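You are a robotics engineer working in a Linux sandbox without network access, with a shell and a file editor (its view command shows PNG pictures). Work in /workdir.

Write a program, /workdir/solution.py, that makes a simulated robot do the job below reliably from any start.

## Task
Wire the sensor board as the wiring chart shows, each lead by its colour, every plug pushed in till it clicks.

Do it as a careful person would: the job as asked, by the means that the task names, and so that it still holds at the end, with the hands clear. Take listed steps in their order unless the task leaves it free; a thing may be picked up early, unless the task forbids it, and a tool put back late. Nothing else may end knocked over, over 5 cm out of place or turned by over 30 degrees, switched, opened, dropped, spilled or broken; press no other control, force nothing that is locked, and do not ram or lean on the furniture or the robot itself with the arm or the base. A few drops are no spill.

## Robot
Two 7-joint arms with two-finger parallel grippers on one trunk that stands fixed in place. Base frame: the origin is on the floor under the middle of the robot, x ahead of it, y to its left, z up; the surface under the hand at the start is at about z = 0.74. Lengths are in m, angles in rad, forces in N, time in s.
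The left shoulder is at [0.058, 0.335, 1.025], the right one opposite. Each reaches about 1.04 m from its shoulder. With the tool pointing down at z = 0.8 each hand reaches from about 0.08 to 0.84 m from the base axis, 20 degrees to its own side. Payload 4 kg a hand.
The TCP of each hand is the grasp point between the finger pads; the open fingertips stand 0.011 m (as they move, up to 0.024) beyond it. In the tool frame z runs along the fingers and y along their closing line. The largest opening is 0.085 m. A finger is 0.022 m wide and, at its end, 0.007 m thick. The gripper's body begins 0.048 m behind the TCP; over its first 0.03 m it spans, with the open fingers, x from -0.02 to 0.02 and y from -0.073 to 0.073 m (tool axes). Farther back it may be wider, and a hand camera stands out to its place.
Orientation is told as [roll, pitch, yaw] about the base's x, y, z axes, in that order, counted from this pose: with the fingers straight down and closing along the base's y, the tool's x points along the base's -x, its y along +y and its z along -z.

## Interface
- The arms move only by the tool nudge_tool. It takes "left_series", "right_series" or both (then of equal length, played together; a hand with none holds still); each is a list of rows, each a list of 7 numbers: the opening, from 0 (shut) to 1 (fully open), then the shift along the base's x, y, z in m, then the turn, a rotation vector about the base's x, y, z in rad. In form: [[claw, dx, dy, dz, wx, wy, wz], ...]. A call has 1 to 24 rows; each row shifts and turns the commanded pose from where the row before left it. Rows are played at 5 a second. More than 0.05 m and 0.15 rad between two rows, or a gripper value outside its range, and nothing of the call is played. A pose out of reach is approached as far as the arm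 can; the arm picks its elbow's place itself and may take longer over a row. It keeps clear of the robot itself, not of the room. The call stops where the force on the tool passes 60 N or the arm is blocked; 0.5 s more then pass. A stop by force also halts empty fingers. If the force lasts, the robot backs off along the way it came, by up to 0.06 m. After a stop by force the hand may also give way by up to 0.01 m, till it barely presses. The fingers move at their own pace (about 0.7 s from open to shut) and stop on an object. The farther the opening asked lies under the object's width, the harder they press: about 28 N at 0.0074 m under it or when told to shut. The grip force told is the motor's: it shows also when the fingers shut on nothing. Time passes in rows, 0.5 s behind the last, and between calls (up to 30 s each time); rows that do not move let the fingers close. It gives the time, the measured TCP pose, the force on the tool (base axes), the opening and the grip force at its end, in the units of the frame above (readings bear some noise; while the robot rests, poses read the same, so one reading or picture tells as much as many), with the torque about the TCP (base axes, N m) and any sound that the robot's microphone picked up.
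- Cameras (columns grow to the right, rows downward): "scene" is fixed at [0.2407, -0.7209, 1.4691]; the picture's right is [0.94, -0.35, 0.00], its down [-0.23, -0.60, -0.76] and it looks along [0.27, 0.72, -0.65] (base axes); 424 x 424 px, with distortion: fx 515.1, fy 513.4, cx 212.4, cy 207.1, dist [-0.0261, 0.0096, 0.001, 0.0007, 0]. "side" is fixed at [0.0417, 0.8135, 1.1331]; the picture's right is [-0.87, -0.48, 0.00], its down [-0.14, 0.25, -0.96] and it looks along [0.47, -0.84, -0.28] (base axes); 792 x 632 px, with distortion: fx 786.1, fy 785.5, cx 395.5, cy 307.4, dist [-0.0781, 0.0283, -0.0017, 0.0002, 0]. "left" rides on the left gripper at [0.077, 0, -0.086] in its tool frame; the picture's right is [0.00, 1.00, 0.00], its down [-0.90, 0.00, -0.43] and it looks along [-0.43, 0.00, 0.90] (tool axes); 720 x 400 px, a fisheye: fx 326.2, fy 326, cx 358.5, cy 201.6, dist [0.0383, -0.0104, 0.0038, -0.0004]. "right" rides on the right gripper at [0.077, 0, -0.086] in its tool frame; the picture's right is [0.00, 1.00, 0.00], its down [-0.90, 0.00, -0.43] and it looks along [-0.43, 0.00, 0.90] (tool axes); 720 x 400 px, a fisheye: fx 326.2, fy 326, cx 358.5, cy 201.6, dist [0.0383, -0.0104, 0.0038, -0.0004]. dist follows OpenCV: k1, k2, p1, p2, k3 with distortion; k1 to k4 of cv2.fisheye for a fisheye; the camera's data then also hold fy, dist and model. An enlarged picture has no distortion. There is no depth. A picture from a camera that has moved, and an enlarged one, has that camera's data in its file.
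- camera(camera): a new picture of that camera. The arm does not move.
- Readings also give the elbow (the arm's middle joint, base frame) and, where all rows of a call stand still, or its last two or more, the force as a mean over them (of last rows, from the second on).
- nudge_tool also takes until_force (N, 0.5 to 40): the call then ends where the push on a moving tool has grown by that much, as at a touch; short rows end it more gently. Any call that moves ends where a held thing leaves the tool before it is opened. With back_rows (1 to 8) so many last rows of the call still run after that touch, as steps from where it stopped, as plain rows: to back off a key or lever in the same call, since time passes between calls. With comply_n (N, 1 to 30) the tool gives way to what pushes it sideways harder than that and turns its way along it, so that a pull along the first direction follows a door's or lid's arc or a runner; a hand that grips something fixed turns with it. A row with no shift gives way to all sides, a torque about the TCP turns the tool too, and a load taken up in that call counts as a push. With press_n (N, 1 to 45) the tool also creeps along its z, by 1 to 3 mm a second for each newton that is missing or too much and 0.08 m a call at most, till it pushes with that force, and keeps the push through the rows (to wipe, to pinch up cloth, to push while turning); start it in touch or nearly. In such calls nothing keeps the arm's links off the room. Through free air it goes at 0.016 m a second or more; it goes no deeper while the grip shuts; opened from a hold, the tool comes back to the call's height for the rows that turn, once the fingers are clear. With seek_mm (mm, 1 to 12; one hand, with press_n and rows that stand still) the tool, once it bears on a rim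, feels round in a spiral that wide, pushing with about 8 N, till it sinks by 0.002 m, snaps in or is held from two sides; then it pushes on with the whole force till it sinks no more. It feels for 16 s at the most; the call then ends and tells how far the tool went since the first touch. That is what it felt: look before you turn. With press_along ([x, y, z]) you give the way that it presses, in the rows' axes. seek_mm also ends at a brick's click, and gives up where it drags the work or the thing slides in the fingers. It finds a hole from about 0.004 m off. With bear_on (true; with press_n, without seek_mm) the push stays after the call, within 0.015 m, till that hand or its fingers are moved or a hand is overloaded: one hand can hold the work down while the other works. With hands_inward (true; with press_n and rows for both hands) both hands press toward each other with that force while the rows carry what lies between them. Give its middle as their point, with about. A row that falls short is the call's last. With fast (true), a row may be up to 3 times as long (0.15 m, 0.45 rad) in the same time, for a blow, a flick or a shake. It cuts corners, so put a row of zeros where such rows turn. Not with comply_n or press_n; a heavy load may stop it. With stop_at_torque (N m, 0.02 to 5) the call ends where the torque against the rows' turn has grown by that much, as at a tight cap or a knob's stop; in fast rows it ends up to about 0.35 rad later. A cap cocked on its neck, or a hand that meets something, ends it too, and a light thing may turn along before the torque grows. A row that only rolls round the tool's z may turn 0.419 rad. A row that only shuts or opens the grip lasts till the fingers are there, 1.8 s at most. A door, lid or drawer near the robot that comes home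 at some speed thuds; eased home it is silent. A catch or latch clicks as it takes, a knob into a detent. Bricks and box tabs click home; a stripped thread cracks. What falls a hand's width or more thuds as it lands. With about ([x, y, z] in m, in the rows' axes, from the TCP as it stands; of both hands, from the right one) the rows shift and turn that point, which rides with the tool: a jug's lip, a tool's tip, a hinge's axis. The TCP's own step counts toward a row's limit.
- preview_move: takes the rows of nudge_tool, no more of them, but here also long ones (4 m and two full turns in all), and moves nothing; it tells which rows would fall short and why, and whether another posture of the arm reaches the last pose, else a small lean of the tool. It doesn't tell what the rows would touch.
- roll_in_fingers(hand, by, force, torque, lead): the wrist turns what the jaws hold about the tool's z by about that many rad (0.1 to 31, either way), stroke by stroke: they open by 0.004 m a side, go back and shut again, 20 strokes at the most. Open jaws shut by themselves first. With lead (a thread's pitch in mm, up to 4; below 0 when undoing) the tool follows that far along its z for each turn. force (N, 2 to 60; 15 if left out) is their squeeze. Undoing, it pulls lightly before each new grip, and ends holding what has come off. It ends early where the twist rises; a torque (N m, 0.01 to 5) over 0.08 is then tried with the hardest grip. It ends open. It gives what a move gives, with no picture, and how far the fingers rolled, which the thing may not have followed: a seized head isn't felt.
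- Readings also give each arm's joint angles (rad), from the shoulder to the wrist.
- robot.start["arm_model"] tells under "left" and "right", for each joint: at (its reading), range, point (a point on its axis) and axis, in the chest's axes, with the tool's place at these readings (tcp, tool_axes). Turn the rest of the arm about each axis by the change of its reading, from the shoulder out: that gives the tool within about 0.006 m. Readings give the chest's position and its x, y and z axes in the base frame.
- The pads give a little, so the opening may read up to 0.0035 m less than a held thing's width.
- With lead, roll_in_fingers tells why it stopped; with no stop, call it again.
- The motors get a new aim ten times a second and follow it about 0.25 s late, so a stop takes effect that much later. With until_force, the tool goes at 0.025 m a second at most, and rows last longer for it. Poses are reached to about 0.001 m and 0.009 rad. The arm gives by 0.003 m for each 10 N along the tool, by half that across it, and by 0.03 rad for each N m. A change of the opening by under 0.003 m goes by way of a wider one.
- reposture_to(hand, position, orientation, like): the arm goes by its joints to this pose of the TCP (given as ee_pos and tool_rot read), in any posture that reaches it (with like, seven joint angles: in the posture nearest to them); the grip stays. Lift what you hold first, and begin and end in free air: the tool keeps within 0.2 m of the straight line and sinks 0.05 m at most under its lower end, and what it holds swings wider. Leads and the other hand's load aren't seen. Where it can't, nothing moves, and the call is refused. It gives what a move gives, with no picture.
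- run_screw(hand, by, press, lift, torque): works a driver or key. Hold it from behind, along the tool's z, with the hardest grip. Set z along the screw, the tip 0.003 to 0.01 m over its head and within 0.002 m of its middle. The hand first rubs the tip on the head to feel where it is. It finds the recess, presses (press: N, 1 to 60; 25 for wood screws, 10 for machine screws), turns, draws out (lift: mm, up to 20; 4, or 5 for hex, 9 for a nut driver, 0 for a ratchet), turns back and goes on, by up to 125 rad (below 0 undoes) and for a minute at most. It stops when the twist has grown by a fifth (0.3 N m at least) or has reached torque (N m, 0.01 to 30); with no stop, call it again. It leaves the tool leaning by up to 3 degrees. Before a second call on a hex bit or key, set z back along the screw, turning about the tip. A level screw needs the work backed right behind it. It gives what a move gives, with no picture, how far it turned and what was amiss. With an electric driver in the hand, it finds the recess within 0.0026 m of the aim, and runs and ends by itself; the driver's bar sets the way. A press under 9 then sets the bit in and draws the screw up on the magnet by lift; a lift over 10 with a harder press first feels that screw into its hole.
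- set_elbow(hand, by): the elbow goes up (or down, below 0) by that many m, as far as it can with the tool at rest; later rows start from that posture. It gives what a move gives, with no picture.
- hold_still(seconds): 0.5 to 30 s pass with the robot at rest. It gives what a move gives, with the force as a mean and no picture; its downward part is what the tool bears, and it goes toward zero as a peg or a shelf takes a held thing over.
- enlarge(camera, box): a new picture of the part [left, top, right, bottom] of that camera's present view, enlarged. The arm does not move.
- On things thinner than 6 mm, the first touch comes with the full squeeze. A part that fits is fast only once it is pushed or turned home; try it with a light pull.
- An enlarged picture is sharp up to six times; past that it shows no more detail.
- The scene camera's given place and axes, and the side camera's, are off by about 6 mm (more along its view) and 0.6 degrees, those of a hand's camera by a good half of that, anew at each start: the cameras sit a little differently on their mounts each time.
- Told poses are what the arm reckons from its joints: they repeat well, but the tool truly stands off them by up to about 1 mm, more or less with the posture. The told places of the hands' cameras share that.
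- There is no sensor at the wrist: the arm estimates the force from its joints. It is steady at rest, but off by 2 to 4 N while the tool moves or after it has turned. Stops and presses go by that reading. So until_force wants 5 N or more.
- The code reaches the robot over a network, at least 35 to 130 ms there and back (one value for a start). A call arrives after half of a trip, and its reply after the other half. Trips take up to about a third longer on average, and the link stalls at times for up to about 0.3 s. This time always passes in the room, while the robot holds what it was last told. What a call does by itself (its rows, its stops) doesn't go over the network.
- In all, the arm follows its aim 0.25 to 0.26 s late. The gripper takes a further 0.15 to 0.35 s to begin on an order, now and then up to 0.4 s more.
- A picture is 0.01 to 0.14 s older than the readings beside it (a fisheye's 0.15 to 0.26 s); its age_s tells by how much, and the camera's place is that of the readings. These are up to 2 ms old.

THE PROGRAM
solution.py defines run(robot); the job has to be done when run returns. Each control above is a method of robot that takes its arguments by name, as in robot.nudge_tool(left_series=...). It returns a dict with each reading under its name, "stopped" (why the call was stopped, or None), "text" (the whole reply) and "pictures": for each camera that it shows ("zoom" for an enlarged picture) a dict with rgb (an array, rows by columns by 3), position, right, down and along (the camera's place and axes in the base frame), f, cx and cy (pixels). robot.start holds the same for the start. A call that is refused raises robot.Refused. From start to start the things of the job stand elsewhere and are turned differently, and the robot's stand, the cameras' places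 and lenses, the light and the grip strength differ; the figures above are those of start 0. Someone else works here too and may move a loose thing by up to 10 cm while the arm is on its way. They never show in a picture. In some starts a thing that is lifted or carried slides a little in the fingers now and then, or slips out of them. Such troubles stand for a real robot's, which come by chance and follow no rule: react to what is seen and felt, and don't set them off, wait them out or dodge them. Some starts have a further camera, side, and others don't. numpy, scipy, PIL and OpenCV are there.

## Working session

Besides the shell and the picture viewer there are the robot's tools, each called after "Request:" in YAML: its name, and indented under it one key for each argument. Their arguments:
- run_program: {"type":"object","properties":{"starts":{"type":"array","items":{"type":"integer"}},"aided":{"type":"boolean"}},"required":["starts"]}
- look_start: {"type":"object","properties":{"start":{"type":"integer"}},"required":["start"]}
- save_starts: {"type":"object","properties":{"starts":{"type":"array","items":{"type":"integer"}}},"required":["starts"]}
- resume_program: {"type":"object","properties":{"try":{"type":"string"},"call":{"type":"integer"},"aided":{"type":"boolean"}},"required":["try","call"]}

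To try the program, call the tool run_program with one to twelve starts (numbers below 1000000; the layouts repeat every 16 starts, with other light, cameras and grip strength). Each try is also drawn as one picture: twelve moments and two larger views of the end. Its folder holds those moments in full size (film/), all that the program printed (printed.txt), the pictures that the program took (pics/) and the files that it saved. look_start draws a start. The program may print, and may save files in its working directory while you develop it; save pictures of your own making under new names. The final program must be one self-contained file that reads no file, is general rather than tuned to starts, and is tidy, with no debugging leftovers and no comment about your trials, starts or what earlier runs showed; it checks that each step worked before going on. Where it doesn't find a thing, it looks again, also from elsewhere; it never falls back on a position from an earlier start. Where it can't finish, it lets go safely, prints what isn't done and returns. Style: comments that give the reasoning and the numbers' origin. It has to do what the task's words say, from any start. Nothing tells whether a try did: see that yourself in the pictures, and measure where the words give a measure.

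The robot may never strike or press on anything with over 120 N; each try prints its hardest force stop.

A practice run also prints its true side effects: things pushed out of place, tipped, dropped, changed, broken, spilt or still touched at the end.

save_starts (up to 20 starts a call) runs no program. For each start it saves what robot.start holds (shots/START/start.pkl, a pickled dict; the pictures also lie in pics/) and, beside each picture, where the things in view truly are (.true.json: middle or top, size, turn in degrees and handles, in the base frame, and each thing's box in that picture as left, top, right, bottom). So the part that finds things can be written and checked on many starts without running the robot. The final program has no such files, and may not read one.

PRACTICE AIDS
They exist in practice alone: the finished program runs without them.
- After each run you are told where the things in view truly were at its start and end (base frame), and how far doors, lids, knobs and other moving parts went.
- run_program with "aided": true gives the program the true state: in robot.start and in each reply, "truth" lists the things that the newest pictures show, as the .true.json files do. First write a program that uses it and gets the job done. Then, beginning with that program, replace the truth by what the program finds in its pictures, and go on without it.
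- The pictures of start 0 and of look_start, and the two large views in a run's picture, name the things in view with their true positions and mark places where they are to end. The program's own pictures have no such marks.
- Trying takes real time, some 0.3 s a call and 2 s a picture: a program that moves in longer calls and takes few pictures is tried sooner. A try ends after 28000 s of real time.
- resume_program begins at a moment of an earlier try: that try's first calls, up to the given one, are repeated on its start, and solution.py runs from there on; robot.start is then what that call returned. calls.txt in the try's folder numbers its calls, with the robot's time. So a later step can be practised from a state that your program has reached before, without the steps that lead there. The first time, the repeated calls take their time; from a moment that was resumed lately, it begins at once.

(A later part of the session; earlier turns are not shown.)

```bash
cd /workdir && cat src/i_job.py
```

```text
# ---------------------------------------------------------------- the job

# Ten plugs need ten steps; the rest is for clearing the way and for setbacks.
MOST_STEPS = 80
# A plugged cable lies in a loop that reaches this far from the board.
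LOOP_DEPTH = 0.27
# A latch takes at about 13 N, and the force reading may be off by 8 N. The arm
# gives under that push, so it aims this far beyond the plug's seat.
PUSH, OVERTRAVEL = 22.0, 0.017
# A latch lets go at 12 N; a loose lead that is dragged needs far less than this.
TUG = 8.0
# Camera places for the overview, as (before the board, to the hand's side). From
# 0.41 m up each shows half the table from its front edge to the rail.
LOOKOUTS = ((0.32, 0.16), (0.28, 0.24), (0.3, 0.15))


class Job:
    """Looks over the table, does the most fitting step, and looks again. A step
    either plugs one plug in or shifts one to where it can be gripped."""

    def __init__(self, arms, survey):
        self.arms, self.board, self.leads, self.sockets = arms, survey.board, survey.leads, survey.sockets
        self.table = None
        # For each socket that holds its plug: the hand and the pose that clicked it home.
        self.plugged = {}
        # Plugs pushed home once more since leads were last moved.
        self.pressed = set()
        self.holding = {}
        # As (lead, place): where a step was begun in vain, and where no plug was after all.
        self.balked, self.phantoms = [], []
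        # Steps since a lead's last plug went in, and setbacks in a row.
        self.detours = Counter()
        self.setbacks = 0

    def open_sockets(self):
        return [name for name in self.sockets if name not in self.plugged]

    def free_sockets(self, lead):
        return [name for name in lead.sockets if name not in self.plugged]

    def seated(self, lead=None):
        return [self.sockets[name] for name in self.plugged if lead is None or name in lead.sockets]

    def anchor(self, lead):
        """Where the cable leaves the lead's seated plug, if it has one."""
        for socket in self.seated(lead):
            return socket - (PLUG_LENGTH - SEATED_DEPTH) * self.board.inward
        return None

    # ---- looking

    def look_over(self):
        """After a setback the table is seen from elsewhere."""
        arms, board, views = self.arms, self.board, []
        front, aside = LOOKOUTS[self.setbacks % len(LOOKOUTS)]
        for hand in sorted(HANDS, key=lambda h: SIDE[h] * board.leftward(arms.pose(h)[0])):
            arms.flip(hand)
            place = board.point(front, aside * SIDE[hand], TABLE_Z + 0.41)
            arms.move(hand, camera_pose(place, tool_rot(board.yaw)), opening=MAX_OPENING, settle=True)
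            views.append(arms.look(hand))
        self.table = Table(views, board, {lead: self.seated(lead) for lead in self.leads}, self.phantoms)

    def check_seated(self):
        """Look closely at the block and at each side's devices. Plugs that have
        come out are forgotten; the sockets of those that stand out are returned."""
        arms, board, proud = self.arms, self.board, []
        for left in (DEVICES_AT, 0.0, -DEVICES_AT):
            near = [(lead, name) for lead in self.leads for name in lead.sockets if name in self.plugged
                    and abs(board.leftward(self.sockets[name]) - left) <= DEVICES_AT / 2]
            hand = HANDS[int(board.point(0, left, 0)[1] < 0)]
            if near:
                look_at_face(arms, hand, board, left)
            for lead, name in near:
                seen = arms.zoom(hand, self.sockets[name], 150), board, lead, self.sockets[name]
                if not shows_plugged(*seen):
                    print(f"{lead.name}: has come out of {name}.")
                    del self.plugged[name]
                elif name not in self.pressed and not shows_home(*seen):
                    proud.append(name)
        return proud

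    def push_home(self, name):
        """Take a plug in its socket again and push till it stops. The grip is 6 mm
        farther back than before, so that the fingers stay off the board."""
        arms, board = self.arms, self.board
        hand, (tcp, rot) = self.plugged[name]
        pose = tcp - 0.006 * board.inward, rot
        arms.park(other(hand))
        arms.move(hand, raised(pose, 0.14), raised(pose, 0.055), opening=NARROW)
        self.descend(hand, pose, NARROW)
        arms.grip(hand, 0.0)
        if arms.width(hand) < 0.011 or not arms.feel(hand, (0.006 + OVERTRAVEL) * board.inward, PUSH):
            raise Setback(f"the plug in {name} could not be pushed home")
        self.pressed.add(name)
        print(f"The plug in {name} is pushed home once more.")
        self.let_go(hand)

    # ---- choosing; a cost of 1 is about the bother of one more step

    def lead_cost(self, lead):
        """A begun lead is finished first. Then comes the lead nearest the board,
        unless its loop would come to lie on other leads' plugs."""
        board, plugs = self.board, self.table.plugs
        if len(self.free_sockets(lead)) == 1:
            return self.detours[lead] - 3
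        right, left = sorted(board.leftward(self.sockets[name]) for name in lead.sockets)
        covered = sum(excess(LOOP_DEPTH - board.front(plug.tip)) for each in self.leads if each is not lead
                      for plug in plugs[each] if right - 0.04 < board.leftward(body_of(plug)) < left + 0.04)
        nearest = min((board.front(body_of(plug)) for plug in plugs[lead]), default=0.2)
        return self.detours[lead] + 30 * nearest + 9 * covered

    def twin_cost(self, plug, twin, name=None, lead=None):
        """A pull on one plug of a folded lead swings the other away from it. So
        the plug nearer the rail, or nearer the table's edge, is taken first."""
        board = self.board
        front, twin_front = board.front(body_of(plug)), board.front(body_of(twin))
        cost = 0.8 * (abs(front - 0.17) < abs(twin_front - 0.17))
        if name is not None:
            # The plug on the lead's left goes to the left socket, or the cable crosses itself.
            on_left = (plug.tip - twin.tip) @ frame(plug.axis)[1] > 0
            cost += 0.5 * (on_left != (name == max(lead.sockets, key=lambda s: board.leftward(self.sockets[s]))))
            # A seated plug would bar the hand's way to a twin that lies under it.
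            cost += 0.7 * (twin_front < 0.09 and abs(board.leftward(body_of(twin)) - board.leftward(self.sockets[name])) < 0.05)
        return cost

    def doubt(self, lead, point):
        return sum(each is lead and np.linalg.norm(place - point) < 0.02 for each, place in self.balked)

    def choices(self, lead):
        """(cost, step) for all that may be done for this lead. A step returns
        False if it proves out of reach before it begins."""
        free = self.free_sockets(lead)
        loose = self.table.plugs[lead]
        # Shifting grows dearer each time, so that a doubtful grip gets its close look in the end.
        shift_cost = 1.8 + 0.4 * self.detours[lead]
        if len(loose) < len(free):
            yield shift_cost + 1, partial(self.shift, lead, None)
        for plug in loose:
            twins = [p for p in loose if p is not plug]
            yield shift_cost + sum(self.twin_cost(plug, twin) for twin in twins), partial(self.shift, lead, plug)
            way = way_in(self.board, self.seated(), handle_on(plug, GRIPS_AT[0]))
            if way is None:
                continue
            poses, handle = way
            held = into_tool(plug_at(handle), poses[-1])
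            crowded = not any(self.table.access(lead, handle_on(plug, at)) for at in GRIPS_AT)
            for name in free:
                cost = 2 * crowded + 3 * self.doubt(lead, body_of(plug))
                cost += sum(self.twin_cost(plug, twin, name, lead) for twin in twins)
                for hand in HANDS:
                    roll = self.roll_for(hand, held, self.sockets[name])
                    home = holding_pose(held, self.sockets[name], self.board.yaw, roll)
                    effort = max(strain(hand, poses[0]), strain(hand, poses[-1])) + strain(hand, home) + 2 * abs(roll)
                    if effort < 4:
                        nearness = 0.1 * abs(self.sockets[name][1] - SIDE[hand] * SHOULDER[1])
                        yield cost + 0.5 * effort + nearness, partial(self.plug_in, hand, lead, plug, name)

    def roll_for(self, hand, held, socket):
        """The plug is round, so the hand may lean about it toward its own
        shoulder; this brings far sockets within comfortable reach."""
        for roll in np.arange(0, 0.41, 0.1) * -SIDE[hand]:
            if strain(hand, holding_pose(held, socket, self.board.yaw, roll)) < 0.5:
                break
        return roll

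    # ---- taking hold

    def hover(self, hand, lead, pose, handle):
        """From 55 mm over the grip, and 36 mm open, the camera sees where the fingers
        will land. Things may have been moved since the overview, so only this
        picture is trusted."""
        self.balked.append((lead, handle.point))
        self.arms.move(hand, raised(pose, 0.14), raised(pose, 0.055), opening=0.036, settle=True)
        return self.arms.zoom(hand, handle.point, 220)

    def measure(self, lead, plug, view):
        measured = fit_lying_plug(view, lead.colour, plug)
        if measured is None:
            self.phantoms.append((lead, body_of(plug)))
            raise Setback(f"no plug of {lead.name} is plainly there")
        return measured

    def clearest(self, lead, handles, view):
        """The first of the handles that the fingers can take deepest."""
        open_ones = [handle for handle in (self.table.access(lead, each, view) for each in handles) if handle]
        if not open_ones:
            raise Setback(f"{lead.name} has no room for the fingers there")
        return min(open_ones, key=lambda handle: handle.gap)

    def descend(self, hand, pose, opening, spare=0.0):
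        """Ending 2.5 mm short, or that much (spare) more, does no harm."""
        arms = self.arms
        arms.grip(hand, opening)
        arms.move(hand, raised(pose, 0.022), step=0.015)
        stopped = arms.feel(hand, pose[0] - arms.pose(hand)[0], 12.0, 0.005)
        short = arms.pose(hand)[0][2] - pose[0][2]
        if short > 0.0025 + spare:
            raise Setback("the fingers met something on their way down")
        if stopped and spare:
            arms.move(hand, raised(arms.pose(hand), 0.0006))

    def squeeze(self, hand, lead, handle):
        """Pads give up to 3.5 mm: a plug reads 14 to 15 mm, a cable 1 to 5."""
        self.arms.grip(hand, 0.0)
        width = self.arms.width(hand)
        if not -0.0035 < width - 2 * handle.radius < 0.0012:
            raise Setback(f"the fingers shut to {1000 * width:.1f} mm on {lead.name}")
        self.holding[hand] = lead

    def drawn_back(self, pose, axis, *distances):
        """The first move with a lead in the fingers. Drawn back, a plug slips out from
        under what lies or hangs over it; lifted at once, it would take that along."""
        for back in distances:
            drawn = pose[0] - back * axis + 0.01 * UP, pose[1]
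            if self.board.front(drawn[0]) < 0.32 and clearance(self.board, self.seated(), drawn, CAGE) > 0.005:
                return drawn
        return raised(pose, 0.01)

    def let_go(self, hand):
        """Open by 3 mm a side, which keeps off the next port's plug, and draw back."""
        arms = self.arms
        if arms.opening[hand] < NARROW:
            arms.grip(hand, arms.width(hand) + 0.0065)
        self.holding.pop(hand, None)
        tcp, rot = arms.pose(hand)
        clear = tcp - 0.05 * rot[:, 2]
        arms.move(hand, (clear, rot), (clear - 0.02 * self.board.inward + 0.08 * UP, rot), step=0.025)

    # ---- plugging in

    def way_to_socket(self, hand, held, grip, socket):
        """From the grip to 60 mm before the socket and 15 mm over it, where the
        camera sees the socket beyond the plug's nose."""
        board, roll = self.board, self.roll_for(hand, held, socket)
        over = holding_pose(held, socket - 0.075 * board.inward + 0.045 * UP, board.yaw, roll)
        before = holding_pose(held, socket - 0.06 * board.inward + 0.015 * UP, board.yaw, roll)
        # The nose stands 23 mm beyond the pads.
        drawn = self.drawn_back(grip, out_of_tool(held, grip).axis, 0.025)
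        up = raised(drawn, 0.07)
        way = [drawn, up]
        # Turning swings the stiff cable out behind, so near the table's edge the turn waits.
        start, end = board.front(up[0]), board.front(over[0])
        if start > 0.21:
            way.append((up[0] + (over[0] - up[0]) * (start - 0.19) / (start - end), up[1]))
        return way + [over, before]

    def plug_in(self, hand, lead, plug, name):
        arms, board, socket = self.arms, self.board, self.sockets[name]
        first = handle_on(plug, GRIPS_AT[0])
        poses, handle = way_in(board, self.seated(), first)
        held = into_tool(plug_at(handle), poses[-1])
        pushed = holding_pose(held, socket + 0.025 * board.inward, board.yaw, self.roll_for(hand, held, socket))
        arms.park(other(hand))
        if not arms.can_reach(hand, raised(poses[0], 0.14), *poses, *self.way_to_socket(hand, held, poses[-1], socket), pushed):
            return False
        view = self.hover(hand, lead, poses[0], first)
        plug = self.measure(lead, plug, view)
        way = way_in(board, self.seated(), self.clearest(lead, [handle_on(plug, at) for at in GRIPS_AT], view))
        if way is None:
            raise Setback(f"a plug of {lead.name} lies too near the board")
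        poses, handle = way
        if len(poses) == 1:
            self.descend(hand, poses[0], opening_for(handle), spare_for(handle))
        else:
            self.descend(hand, poses[0], NARROW)
            arms.grip(hand, CAGE)
            arms.move(hand, *poses[1:], step=0.008, turn=0.08)
        self.squeeze(hand, lead, handle)
        self.insert(hand, lead, name, into_tool(plug_at(handle), arms.pose(hand)))
        self.plugged[name] = hand, arms.pose(hand)
        self.balked, self.phantoms = ([entry for entry in each if entry[0] is not lead] for each in (self.balked, self.phantoms))
        self.detours[lead] = 0
        print(f"{lead.name}: clicked into {name}.")
        self.let_go(hand)
        return True

    def insert(self, hand, lead, name, held):
        arms, board, socket = self.arms, self.board, self.sockets[name]
        arms.move(hand, *self.way_to_socket(hand, held, arms.pose(hand), socket), step=0.028, turn=0.12, settle=True)
        aim = socket
        # A socket forgives about 1.7 mm. The nose's height is what one camera tells
        # least well, so after two misses the aim goes higher, then lower.
        for higher in (0.0, 0.0, 0.0014, -0.0014):
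            pose = arms.pose(hand)
            guess = out_of_tool(held, pose)
            view = arms.zoom(hand, guess.tip - 0.012 * board.inward, 150)
            # The plug may have slid or tipped in the fingers, or be gone.
            plug = fit_held_plug(view, lead.colour, guess)
            if arms.width(hand) < 0.011 or plug.score < 0.5:
                raise Setback(f"the plug of {lead.name} is not squarely in the fingers")
            held = into_tool(plug, pose)
            # Seen in the same picture as the plug, the socket shares the camera's error.
            aim = next((point for point, _ in find_sockets(view, board, socket, 0.005, 0.005)), aim)
            roll = self.roll_for(hand, held, socket)

            def at(front, up=0.0):
                return holding_pose(held, aim - front * board.inward + (higher + up) * UP, board.yaw, roll)

            if clearance(board, [], at(-SEATED_DEPTH), CAGE) < 0.003:
                raise Setback(f"the plug of {lead.name} is held so that the hand would meet the board")
            arms.move(hand, at(0.02, 0.012), at(0.005), step=0.012)
            arms.heard("snap", "click")
            arms.feel(hand, at(-SEATED_DEPTH - OVERTRAVEL)[0] - arms.pose(hand)[0], PUSH)
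            if arms.heard("snap", "click"):
                return
            arms.move(hand, at(0.02), at(0.06, 0.015), step=0.012, settle=True)
        raise Setback(f"the plug of {lead.name} did not click into {name}")

    # ---- shifting a plug that is covered, crowded, out of reach or over the edge

    def shift(self, lead, plug):
        arms, board, table = self.arms, self.board, self.table
        handles, end = table.handles(lead, plug, self.anchor(lead))
        options = [(8 * handle.slack + 1.5 * self.doubt(lead, handle.point) + 0.3 * (facing < 0)
                    + strain(hand, pinch(handle, facing)), handle, facing, hand)
                   for handle in handles for facing in (1, -1) for hand in HANDS]
        for _, handle, facing, hand in sorted(options, key=lambda option: option[0]):
            pose = pinch(handle, facing)
            if (strain(hand, pose) < 2 and clearance(board, self.seated(), pose, opening_for(handle)) > 0.006
                    and table.access(lead, handle)):
                arms.park(other(hand))
                if arms.can_reach(hand, raised(pose, 0.14), pose):
                    break
        else:
            return False
        view = self.hover(hand, lead, pose, handle)
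        if handle.radius == PLUG_RADIUS:
            near = [handle_on(self.measure(lead, plug, view), handle.slack)]
        else:
            near = cable_handles_near(view, lead, handle)
        near = [each for each in near if clearance(board, self.seated(), pinch(each, facing), opening_for(each)) > 0.002]
        handle = self.clearest(lead, near, view)
        self.descend(hand, pinch(handle, facing), opening_for(handle), spare_for(handle))
        self.squeeze(hand, lead, handle)
        self.lay_down(hand, lead, handle, end, partial(pinch, facing=facing))
        print(f"{lead.name}: shifted by a hold {1000 * handle.slack:.0f} mm from its tip.")
        return True

    def resting_spots(self, lead, handle, end, lift):
        """Where to lay the handle so that its plug comes to lie in the open, best first."""
        board, steps = self.board, np.arange(-0.26, 0.27, 0.02)
        trailing = handle.slack > STIFF_LENGTH
        moves = grid(steps, steps, [0.0] if trailing else np.arange(-1.5, 1.6, 0.3))
        shifts, yaws = moves * [1, 1, 0], yaw_of(handle.axis) + moves[:, 2]
        spots, facing = handle.point + shifts, np.c_[np.cos(yaws), np.sin(yaws), 0 * yaws]
        cost = 4 * np.linalg.norm(shifts, axis=1) + 0.5 * np.abs(moves[:, 2])
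        if trailing:
            # On a long tail the plug only follows once the cable is taut, straight toward the hand.
            tails = (end - spots) * [1, 1, 0] + 1e-6
            axes = unit(tails)
            cost += 40 * excess(handle.slack + 0.05 - np.linalg.norm(tails, axis=1))
        else:
            # A cable that is pushed back springs forward again.
            axes = facing
            cost += 3 * excess(-shifts @ handle.axis)
        along = np.array([0.005, BODY_AT, PLUG_LENGTH])[:, None, None]
        plug = spots + (handle.slack - along) * axes
        room = self.table.room(np.vstack([plug, [spots]]))
        # The fingers want 30 mm round the plug, the hand 100 mm to the board.
        cost += 40 * excess(0.03 - room).sum(0) + 15 * (excess(0.1 - board.front(plug)) + excess(board.front(plug) - 0.26)).sum(0)
        able = [hand for hand in HANDS for name in self.free_sockets(lead)
                if strain_at(hand, self.sockets[name] + 0.32 * UP - 0.09 * board.inward, board.yaw) < 1] or HANDS
        wrists = plug[1] + 0.32 * UP - 0.06 * axes
        cost += np.min([strain_at(hand, wrists, np.arctan2(axes[:, 1], axes[:, 0])) for hand in able], 0)
        allowed = (board.front(spots) > 0.07) & (board.front(spots) < 0.29) & (np.abs(board.leftward(spots)) < 0.45)
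        anchor = self.anchor(lead)
        if anchor is not None:
            # A seated plug pops out at 12 N, so its cable keeps 50 mm of slack.
            reach = max(CABLE_LENGTH + PLUG_LENGTH - handle.slack - 0.05, np.linalg.norm(handle.point - anchor))
            allowed &= np.linalg.norm(spots + lift * UP - anchor, axis=1) < reach
        return [handle._replace(point=spots[i], axis=facing[i]) for i in np.argsort(cost) if allowed[i]]

    def lay_down(self, hand, lead, handle, end, pose_for):
        """Carry the handle to a good spot, high enough that its plug clears other leads."""
        arms = self.arms
        lift = min(0.065 + 0.5 * excess(handle.slack - PLUG_LENGTH), 0.17)
        down = pose_for(handle)
        drawn = self.drawn_back(arms.pose(hand), handle.axis, min(handle.slack - 0.01, 0.06), 0.025)
        up = np.r_[drawn[0][:2], down[0][2] + lift], down[1]
        way = [drawn, up]
        for spot in self.resting_spots(lead, handle, end, lift)[:200]:
            pose = pose_for(spot)
            # The last part of a long tail is laid down on the move, so that it stays straight.
            over = up[0] + (raised(pose, lift)[0] - up[0]) * (0.6 if handle.slack > STIFF_LENGTH else 1.0), pose[1]
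            if (strain(hand, pose) < 1.5 and clearance(self.board, self.seated(), pose, NARROW) > 0.01
                    and abs(tool_angles(hand, pose[1])[0] - tool_angles(hand, up[1])[0]) < 2
                    and arms.can_reach(hand, up, over, pose)):
                way, down = way + [over], pose
                break
        if arms.tow(hand, way + [raised(down, 0.02)], TUG):
            arms.feel(hand, -0.018 * UP, 10.0)
        else:
            # The cable is caught on another lead. Slacken it by 30 mm and lay it down there.
            print(f"{lead.name}: is caught, and is laid down early.")
            tcp, rot = arms.pose(hand)
            back = (pose_for(handle)[0] - tcp) * [1, 1, 0]
            arms.move(hand, (tcp + back * 0.03 / max(np.linalg.norm(back), 0.03), rot), step=0.015)
            arms.feel(hand, (down[0][2] + 0.002 - tcp[2]) * UP, 10.0, 0.01)
        self.let_go(hand)

    def recover(self):
        """After a setback: lay down what is still held, and lift the hands clear."""
        arms, board = self.arms, self.board
        for hand in HANDS:
            tcp, rot = arms.pose(hand)
            lead = self.holding.pop(hand, None)
            if lead is not None and arms.width(hand) > 0.001 and tcp[2] > TABLE_Z + 0.04:
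                tcp = tcp - excess(0.12 - board.front(tcp)) * board.inward
                arms.move(hand, (tcp, rot), step=0.015)
                handle = Handle(np.r_[tcp[:2], LYING_Z], heading(tool_angles(hand, rot)[0]), PLUG_RADIUS, GRIPS_AT[0], LOW_GAP)
                self.lay_down(hand, lead, handle, None, plug_grip)
            elif tcp[2] < TABLE_Z + 0.2:
                self.let_go(hand)

    # ---- the whole

    def advance(self):
        """Look over the table and do the cheapest step that is within reach."""
        self.look_over()
        choices = [(self.lead_cost(lead) + cost, lead, step) for lead in self.leads if self.free_sockets(lead)
                   for cost, step in self.choices(lead)]
        for _, lead, step in sorted(choices, key=lambda choice: choice[0]):
            self.detours[lead] += 1
            if step():
                return
            self.detours[lead] -= 1
        raise Setback("no loose plug or cable is seen within reach")

    def wire(self):
        """True once every plug has clicked and is seen to be home in its socket."""
        for _ in range(MOST_STEPS):
            try:
                if self.setbacks:
                    self.recover()
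                # A latch that lets go is heard to pop.
                proud = self.check_seated() if self.arms.heard("pop") or not self.open_sockets() else []
                if self.open_sockets():
                    self.pressed.clear()
                    self.advance()
                elif proud:
                    self.push_home(proud[self.setbacks % len(proud)])
                else:
                    return True
                self.setbacks = 0
            except (Setback, self.arms.robot.Refused) as setback:
                print(f"Setback: {setback}.")
                self.setbacks += 1
        return False

    def withdraw(self):
        """Leave nothing in the fingers, and both hands well clear of the work."""
        for action in (self.recover, *(partial(self.arms.park, hand) for hand in HANDS)):
            try:
                action()
            except (Setback, self.arms.robot.Refused) as trouble:
                print(f"While withdrawing: {trouble}.")


def run(robot):
    arms = Arms(robot)
    survey = Survey(arms)
    try:
        survey.make()
    except (GiveUp, Setback, robot.Refused) as trouble:
        print(f"Nothing is wired: {trouble}.")
        return
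    job = Job(arms, survey)
    done = job.wire()
    job.withdraw()
    if done:
        print("All leads are plugged in.")
    else:
        print("Not done: " + ", ".join(job.open_sockets() or ["the last check of the plugs"]) + ".")
```

```bash
cd /workdir && cat src/e_table.py src/f_arms.py
```

```text
# ---------------------------------------------------------------- the table

# Gaps between fingertips and table: just clear of it, and just clear of a cable on it.
LOW_GAP, HIGH_GAP = 0.0012, 2 * CABLE_RADIUS + 0.0005


def cable_points(view, colour, area):
    """Points some 4 mm apart on the middle line of one lead in the rectified
    area (1 mm a pixel), and the line's direction at each."""
    sigma = 2.5
    mask = view.sample(view.mask(colour), area)
    rr, rc, cc = (sigma ** 2 * ndimage.gaussian_filter(mask, sigma, order=o) for o in ((2, 0), (1, 1), (0, 2)))
    # The curvature across a well seen cable is 0.48; a quarter of that will do.
    ridge = (np.hypot(2 * rc, cc - rr) - rr - cc) / 2
    angle = np.arctan2(*(cv2.GaussianBlur(part, (0, 0), 3.0) for part in (2 * rc, cc - rr))) / 2
    rows, columns = np.nonzero(ridge > 0.12)
    pixels, angle = np.c_[columns, rows], angle[rows, columns]
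    across = np.c_[-np.sin(angle), np.cos(angle)]
    crest = np.flatnonzero(np.all([ridge[rows, columns] >= sample_pixels(ridge, pixels + s * across) for s in (-1, 1)], 0))
    kept = crest[np.unique(pixels[crest] // 4, axis=0, return_index=True)[1]]
    sides = unit([area[0, 1] - area[0, 0], area[1, 0] - area[0, 0]])
    return area[rows[kept], columns[kept]], np.c_[np.cos(angle[kept]), np.sin(angle[kept])] @ sides


def follow(points, axes, start):
    """Along the cable from the point nearest the start: the points reached, the
    way there and the direction onward. Only a straight line bridges a gap, such
    as that under another lead, so it does not jump to the strand alongside."""
    apart = points[None] - points[:, None]
    length = np.linalg.norm(apart, axis=2)
    in_line = np.abs(np.einsum("ijk,ik->ij", apart, axes)) / np.maximum(length, 1e-9)
    joined = np.minimum(in_line, in_line.T) > np.interp(length, (0.008, 0.01, 0.04, 0.07), (0.5, 0.9, 0.9, 1.0))
    first = np.linalg.norm(points - start, axis=1).argmin()
    way, before = dijkstra(length * joined, indices=first, return_predecessors=True)
    reached = before >= 0
    onward = np.sign(np.sum((points - points[before * reached]) * axes, 1))[:, None] * axes
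    return points[reached], way[reached] + np.linalg.norm(points[first] - start), onward[reached]


def spine(plug):
    return plug.tip - np.arange(0.002, PLUG_LENGTH, 0.004)[:, None] * plug.axis


def handle_on(plug, at):
    return Handle(plug.tip - at * plug.axis, plug.axis, PLUG_RADIUS, at, LOW_GAP)


def opening_for(handle):
    """3.5 mm a side for a plug, which is measured to 1 mm; 5 mm for a wavy cable."""
    return 0.022 if handle.radius == PLUG_RADIUS else 0.0145


def spare_for(handle):
    """A plug can still be gripped if a finger comes to stand on a cable beside it."""
    return excess(HIGH_GAP - handle.gap - 0.0015) if handle.radius == PLUG_RADIUS else 0.0


def cable_handles_near(view, lead, handle):
    """Handles on the cable within 25 mm of this one and much in line with it, the nearest first."""
    near = [handle._replace(point=point, axis=axis * np.sign(axis @ handle.axis), slack=handle.slack - (point - handle.point) @ handle.axis)
            for point, axis in zip(*cable_points(view, lead.colour, square(handle.point, 0.04)))
            if abs(axis @ handle.axis) > 0.85 and np.linalg.norm(point - handle.point) < 0.025]
    near = [each for each in near if each.slack > PLUG_LENGTH + FINGER_HALF_WIDTH]
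    return sorted(near, key=lambda each: np.linalg.norm(each.point - handle.point))


def on_table(view, points):
    """The table reads about 1 and its shadows 0.6; the floor is far darker."""
    return view.sample(view.light, points) > 0.5


def off_sight_line(view, through, point):
    """How far the camera's line of sight through one point passes from another."""
    return np.linalg.norm(np.cross(point - view.origin, unit(through - view.origin)))


class Table:
    """What a picture from over each half of the table shows of the leads. seated
    gives each lead's sockets that hold a plug; phantoms are (lead, place) where a
    close look has found none."""

    def __init__(self, views, board, seated, phantoms):
        self.views, self.board, self.leads = views, board, list(seated)
        # From the rail's edge to beyond the table's, and 0.2 m past the rail's ends.
        self.area = sheet(board.point(0.42, 0.65, CABLE_Z), -board.left, board.inward, 1.3, 0.405, 0.001)
        self.plugs = {lead: self._loose_plugs(lead, sockets, [place for each, place in phantoms if each is lead])
                      for lead, sockets in seated.items()}

    def _aside(self, view, points):
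        return np.abs(self.board.leftward(points) - self.board.leftward(view.origin))

    def view_of(self, point):
        return min(self.views, key=lambda view: self._aside(view, point))

    def _sightings(self, view, lead, sockets):
        # Beyond 50 degrees to the side a plug is too distorted to tell.
        columns = self._aside(view, self.area[0]) < 1.2 * (view.origin[2] - TABLE_Z)
        for plug in find_plugs(view, lead.colour, self.area[:, columns]):
            seated = any(off_sight_line(view, body_of(plug), socket - 0.025 * self.board.inward) < 0.015 for socket in sockets)
            # One that hangs over the edge has the floor round it.
            if not seated and on_table(view, square(body_of(plug), 0.025)).mean() > 0.4:
                yield plug

    def _loose_plugs(self, lead, sockets, phantoms):
        """Crossings of a cable score up to 0.76, half covered plugs from 0.64. What
        stands in the air shifts between the two views, so agreement counts."""
        missing = len(lead.sockets) - len(sockets)
        sightings = [list(self._sightings(view, lead, sockets)) if missing else [] for view in self.views]
        rated = []
        for view, plugs, others in zip(self.views, sightings, sightings[::-1]):
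            for plug in plugs:
                agreed = any(np.linalg.norm(plug.tip - p.tip) < 0.012 and plug.axis @ p.axis > 0.9 for p in others)
                doubted = any(np.linalg.norm(body_of(plug) - place) < 0.015 for place in phantoms)
                score = plug.score + 0.15 * agreed - 0.2 * doubted
                if score > 0.72:
                    rated.append((score - 0.3 * self._aside(view, plug.tip), plug))
        kept = []
        for _, plug in sorted(rated, key=lambda pair: -pair[0]):
            if all(np.linalg.norm(body_of(plug) - body_of(p)) > 0.012 for p in kept):
                kept.append(plug)
        return kept[:missing]

    def _plug_beside(self, handle):
        axes, outer = frame(heading(yaw_of(handle.axis))), opening_for(handle) / 2 + FINGER_THICKNESS
        for plug in (p for plugs in self.plugs.values() for p in plugs):
            if handle.radius == PLUG_RADIUS and np.linalg.norm(spine(plug) - handle.point, axis=1).min() < 0.01:
                continue
            # Up at another plug's height the finger is some 3 mm thicker.
            along, aside, _ = np.abs((spine(plug)[:-3] - handle.point) @ axes.T).T
            if np.any((along < FINGER_HALF_WIDTH + PLUG_RADIUS) & (aside < outer + 0.003 + PLUG_RADIUS)):
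                return True
        return False

    def access(self, lead, handle, close=None):
        """The handle with the gap that the fingertips must keep, or None if they
        cannot take it; judged by the close view if there is one. They may stop
        over cables that lie beside a plug. But one that passes over it would be
        caught between the pads, and its own plug be pulled out."""
        views = [close] if close else self.views
        distance = min(np.linalg.norm(handle.point - view.origin) for view in views)
        others = [each for each in self.leads if each is not lead]

        def taken(leads, points):
            """Whether more of these points, 1 mm apart, show colour than grain and blur explain."""
            shown = np.zeros(len(points), bool)
            for each in leads:
                shown |= np.all([view.sample(view.mask(each.colour), points, 1.0) > 0.5 for view in views], 0)
            return shown.sum() > 40 * distance

        def patch(along, aside, height):
            local = grid(np.arange(*along, 0.001), np.arange(*aside, 0.001))
            return handle.point + local @ frame(handle.axis)[:2] + height * UP

        def own(along, aside):
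            """The lead's own colour counts only where the handle itself cannot be what is seen."""
            points = patch(along, aside, floor)
            beside = [unit(np.cross(points - view.origin, handle.axis)) @ (handle.point - view.origin) for view in views]
            return taken([lead], points[np.abs(beside).min(0) > max(handle.radius, 0.004) + 0.0015 + 0.005 * distance])

        floor, outer = CABLE_Z - handle.point[2], opening_for(handle) / 2 + FINGER_THICKNESS + 0.001
        pads, across = (-FINGER_HALF_WIDTH - 0.001, FINGER_HALF_WIDTH + 0.001), (-outer, outer)
        if self._plug_beside(handle):
            return None
        if handle.radius < PLUG_RADIUS:
            # Cables hang from the sockets or arch up, and the fingers would press them down.
            hanging = any(taken(others, patch(pads, across, height)) for height in np.arange(0, 0.045, 0.008))
            return None if hanging or own(pads, across) else handle
        # A cable on the plug shows on its top and also round it; what the steel
        # collar mirrors does not. Collar and nose are 22 mm long, and have no colour.
        tip, back = handle.slack, pads[0] - 0.004
        halo = np.vstack([patch((back, tip), (0.0105, 0.013), 0.0), patch((back, tip), (-0.0125, -0.01), 0.0),
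                          patch((tip + 0.002, tip + 0.006), (-0.011, 0.012), 0.0)])
        for each in self.leads:
            top = patch((tip - 0.017 + 0.01 * distance if each is lead else back, tip - 0.003), (-0.003, 0.004), 0.004)
            if taken([each], top) and taken([each], halo):
                return None
        if own((back - 0.01, tip), (-outer, 0)) and own((back - 0.01, tip), (0, outer)):
            return None
        return handle._replace(gap=HIGH_GAP) if own(pads, across) or taken(others, patch(pads, across, floor)) else handle

    def room(self, points):
        """How far these points are from any lead and from the table's edge."""
        area = self.area[::2, ::2]
        free = [on_table(view, area) & (view.sample(view.saturation, area) < 0.25) for view in self.views]
        nearer = self._aside(self.views[0], area) < self._aside(self.views[1], area)
        distance = 0.002 * ndimage.distance_transform_edt(np.where(nearer, *free))
        return sample_pixels(distance, (points - area[0, 0]) @ np.array([-self.board.left, self.board.inward]).T / 0.002)

    def handles(self, lead, plug, anchor):
        """Where to take hold to move this plug, and where its tip is. A plug that
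        is not seen (None) is taken to lie on beyond the cable's far end."""
        middle = body_of(plug) if plug else self._middle(lead)
        view = self.view_of(middle)
        points, axes = cable_points(view, lead.colour, self.area)
        for each in self.plugs[lead]:
            clear = np.linalg.norm(points[:, None] - spine(each), axis=2).min(1) > 0.012
            points, axes = points[clear], axes[clear]
        handles = [handle_on(plug, at) for at in (0.033, 0.025, 0.017, 0.04)] if plug else []
        if len(points) < 5:
            return handles, middle
        if plug:
            points, way, onward = follow(points, axes, plug.tip - (PLUG_LENGTH + 0.005) * plug.axis)
            slack, toward, end = way + PLUG_LENGTH + 0.005, -onward, plug.tip
        else:
            known = [p.tip - PLUG_LENGTH * p.axis for p in self.plugs[lead]]
            start = anchor if anchor is not None else (known + [points[self.board.front(points).argmin()]])[0]
            points, way, toward = follow(points, axes, view.on_plane(view.project(start), CABLE_Z * UP, UP))
            if len(points) == 0:
                return handles, middle
            slack = max(CABLE_LENGTH, way.max()) - way + PLUG_LENGTH
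            end = points[way.argmax()] + slack.min() * toward[way.argmax()]
        # The pads stay behind the boot, and on the table.
        good = (slack > PLUG_LENGTH + FINGER_HALF_WIDTH) & (self.board.front(points) > 0.03)
        good &= np.array([on_table(view, square(point, 0.015)).mean() > 0.7 for point in points], bool)
        # A stretch that is in the air shows elsewhere in the other view.
        for each in self.views:
            good &= each.sample(cv2.dilate(each.mask(lead.colour), disc(5)), points, 1.0) > 0.2
        return handles + [Handle(p, a, CABLE_RADIUS, s, 0.0) for p, a, s in zip(points[good], toward[good], slack[good])], end

    def _middle(self, lead):
        weight = sum(view.sample(view.mask(lead.colour), self.area[::3, ::3]) for view in self.views) + 1e-9
        return np.average(self.area[::3, ::3].reshape(-1, 3), 0, weight.ravel())

# ---------------------------------------------------------------- arms

# With the wrist as it starts, its last joint is at its limit when the hand
# faces the board. The flipped wrist (joints 5 and 7 half a turn on, joint 6
# mirrored, elbow outward) leaves nearly half a turn free each way. The flip is
# made with the hand tilted almost into line with the forearm, where it is short.
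FLIP_PLACE = np.array([0.47, 0.33, 1.05])
FLIP_TILT = 0.8
FLIPPED = [-1.7, 0.42, -2.07, 2.31, -1.83, -0.57, -1.27]
PARK_PLACE = np.array([0.32, 0.56, 1.1])
SHOULDER = np.array([0.058, 0.335, 1.025])
WRIST_BEHIND_TCP = 0.31


def mirrored(point, hand):
    return point * [1, SIDE[hand], 1]


def tool_rot(yaw, tilt=0.0, roll=0.0):
    """The hand faces yaw, with its camera behind; tilt swings the fingers forward."""
    return Rotation.from_euler("ZXY", [yaw, roll, -tilt]).as_matrix() @ TOOL_DOWN


def tool_angles(hand, rot):
    """Yaw, tilt and roll. Yaw is counted so that no turn passes the wrist's
    stop, which lies where the hand faces its own elbow."""
    yaw, roll, pitch = Rotation.from_matrix(rot @ TOOL_DOWN).as_euler("ZXY")
    forearm = -0.7 * SIDE[hand]
    return np.array([forearm + wrap(yaw - forearm), -pitch, roll])


def strain_at(hand, wrist, yaw):
    """0 for an easy pose, 1 to 2 near the arm's limits, more beyond them. From
    shoulder to wrist the two links allow 0.24 to 0.735 m; the hand can face up
    to 2.9 rad away from its arm's bearing."""
    arm = wrist - mirrored(SHOULDER, hand)
    length = np.linalg.norm(arm, axis=-1)
    twist = np.abs(wrap(yaw - np.arctan2(arm[..., 1], arm[..., 0])))
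    return (12 * excess(length - 0.64) + 300 * excess(length - 0.72)
            + 12 * excess(0.33 - length) + 1.5 * excess(twist - 2.3))


def strain(hand, pose):
    tcp, rot = pose
    return strain_at(hand, tcp - WRIST_BEHIND_TCP * rot[:, 2], tool_angles(hand, rot)[0])


def other(hand):
    return HANDS[1 - HANDS.index(hand)]


def raised(pose, by):
    return pose[0] + by * UP, pose[1]


def camera_pose(place, rot):
    return place - rot @ CAMERA_IN_TOOL, rot


class Arms:
    """Moves by poses, (TCP, rotation), and pictures with corrected cameras."""

    def __init__(self, robot):
        self.robot = robot
        self.state = robot.start
        self.opening = {hand: MAX_OPENING for hand in HANDS}
        self.grey, self.offset = {}, {}
        self.sounds = Counter()

    def pose(self, hand):
        rot = Rotation.from_euler("xyz", self.state[hand + "_tool_rot"]).as_matrix() @ TOOL_DOWN
        return np.array(self.state[hand + "_ee_pos"]), rot

    def width(self, hand):
        return self.state[hand + "_opening"]

    def heard(self, *sounds):
        """How often these sounds came since they were last asked for."""
        return sum(self.sounds.pop(sound, 0) for sound in sounds)

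    def _note(self, reply):
        self.sounds.update(re.findall("[a-z]+", str(reply.get("heard", ""))))
        return reply

    def _rows(self, hand, poses, step, turn):
        rows, (tcp, rot) = [], self.pose(hand)
        for goal, goal_rot in poses:
            start, end = tool_angles(hand, rot), tool_angles(hand, goal_rot)
            count = int(max(np.linalg.norm(goal - tcp) / step, np.abs(end - start).sum() / turn)) + 1
            shift = (goal - tcp) / count
            for angles in np.linspace(start, end, count + 1)[1:]:
                after = tool_rot(*angles)
                rows.append([self.opening[hand] / MAX_OPENING, *map(float, shift),
                             *map(float, Rotation.from_matrix(after @ rot.T).as_rotvec())])
                rot = after
            tcp = goal
        return rows

    def play(self, hand, rows, **options):
        self.state = self._note(self.robot.nudge_tool(**{hand + "_series": rows}, **options))
        if "left the tool" in str(self.state["stopped"]):
            raise Setback(f"a lead slipped out of the {hand} hand")

    def move(self, hand, *poses, opening=None, step=0.045, turn=0.145, settle=False):
        """Through the poses in straight lines. A picture is up to 0.26 s older than
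        its readings and the arm lags as much, so settle waits two rows more."""
        if opening is not None:
            self.opening[hand] = opening
        goal, goal_rot = poses[-1]
        # Rows count from the commanded pose, which lies off the true one after a
        # touch; a second go makes up for that.
        for way in (poses, poses[-1:]):
            rows = self._rows(hand, way, step, turn) + [self._still(hand)] * (2 if settle else 0)
            for first in range(0, len(rows), 24):
                self.play(hand, rows[first:first + 24])
                if self.state["stopped"]:
                    raise Setback(f"the {hand} hand was {self.state['stopped']}")
            tcp, rot = self.pose(hand)
            if np.linalg.norm(tcp - goal) < 0.006 and Rotation.from_matrix(rot @ goal_rot.T).magnitude() < 0.06:
                return
        raise Setback(f"the {hand} hand fell short of its goal")

    def _still(self, hand):
        return [self.opening[hand] / MAX_OPENING] + [0.0] * 6

    def feel(self, hand, shift, force, step=0.004):
        """A slow straight move that ends when the push has grown by that force."""
        tcp, rot = self.pose(hand)
        self.play(hand, self._rows(hand, [(tcp + shift, rot)], step, 1.0), until_force=force)
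        return bool(self.state["stopped"])

    def tow(self, hand, poses, force):
        """Slowly through the poses; False if it ends early because the pull has grown by that force."""
        rows = self._rows(hand, poses, 0.03, 0.1)
        for first in range(0, len(rows), 24):
            self.play(hand, rows[first:first + 24], until_force=force)
            if self.state["stopped"]:
                return False
        return True

    def grip(self, hand, opening):
        self.opening[hand] = opening
        self.play(hand, [self._still(hand)] * 2)

    def can_reach(self, hand, *poses):
        try:
            reply = self._note(self.robot.preview_move(**{hand + "_series": self._rows(hand, poses, 1.0, 1.5)}))
        except self.robot.Refused:
            return False
        return "would fall short" not in reply["text"]

    def flip(self, hand):
        """Into the flipped posture, unless shoulder and wrist are still in it."""
        for further in (0.0, 0.1, -0.1):
            joints = self.state[hand + "_joint angles"]
            if joints[1] > 0 > joints[5]:
                return
            self.move(hand, (mirrored(FLIP_PLACE, hand), tool_rot(0.0, FLIP_TILT + further)))
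            try:
                self.state = self.robot.reposture_to(hand=hand, position=self.state[hand + "_ee_pos"],
                                                     orientation=self.state[hand + "_tool_rot"], like=FLIPPED)
            except self.robot.Refused as refusal:
                print(f"The {hand} wrist did not flip: {refusal}.")

    def park(self, hand):
        park = mirrored(PARK_PLACE, hand)
        if np.linalg.norm(self.pose(hand)[0] - park) > 0.02:
            self.move(hand, (park, tool_rot(0.0)), opening=MAX_OPENING)

    def calibrate(self, hand, picture):
        self.grey[hand] = table_grey(picture)
        self.offset[hand], quality = camera_offset(View(picture, self.grey[hand]), *self.pose(hand), self.width(hand))
        # Pads that are found score 0.7 or more, on any background.
        return quality > 0.62

    def view(self, hand, picture):
        return View(picture, self.grey[hand], self.pose(hand)[1] @ self.offset[hand])

    def look(self, hand):
        return self.view(hand, self._note(self.robot.camera(camera=hand))["pictures"][hand])

    def zoom(self, hand, point, size):
        """An enlarged picture, size pixels of the fisheye's wide, round a point."""
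        tcp, rot = self.pose(hand)
        first = self.robot.start["pictures"][hand]
        first_rot = Rotation.from_euler("xyz", self.robot.start[hand + "_tool_rot"]).as_matrix() @ TOOL_DOWN
        # Carry the point back to where the camera stood for its first picture.
        local = (point - tcp) @ rot - self.offset[hand]
        pixel = View(first, self.grey[hand]).project(self.robot.start[hand + "_ee_pos"] + first_rot @ local)
        left, top = np.clip(pixel - size / 2, 0, np.array(first["rgb"].shape[1::-1]) - size).astype(int).tolist()
        reply = self._note(self.robot.enlarge(camera=hand, box=[left, top, left + size, top + size]))
        return self.view(hand, reply["pictures"]["zoom"])
```

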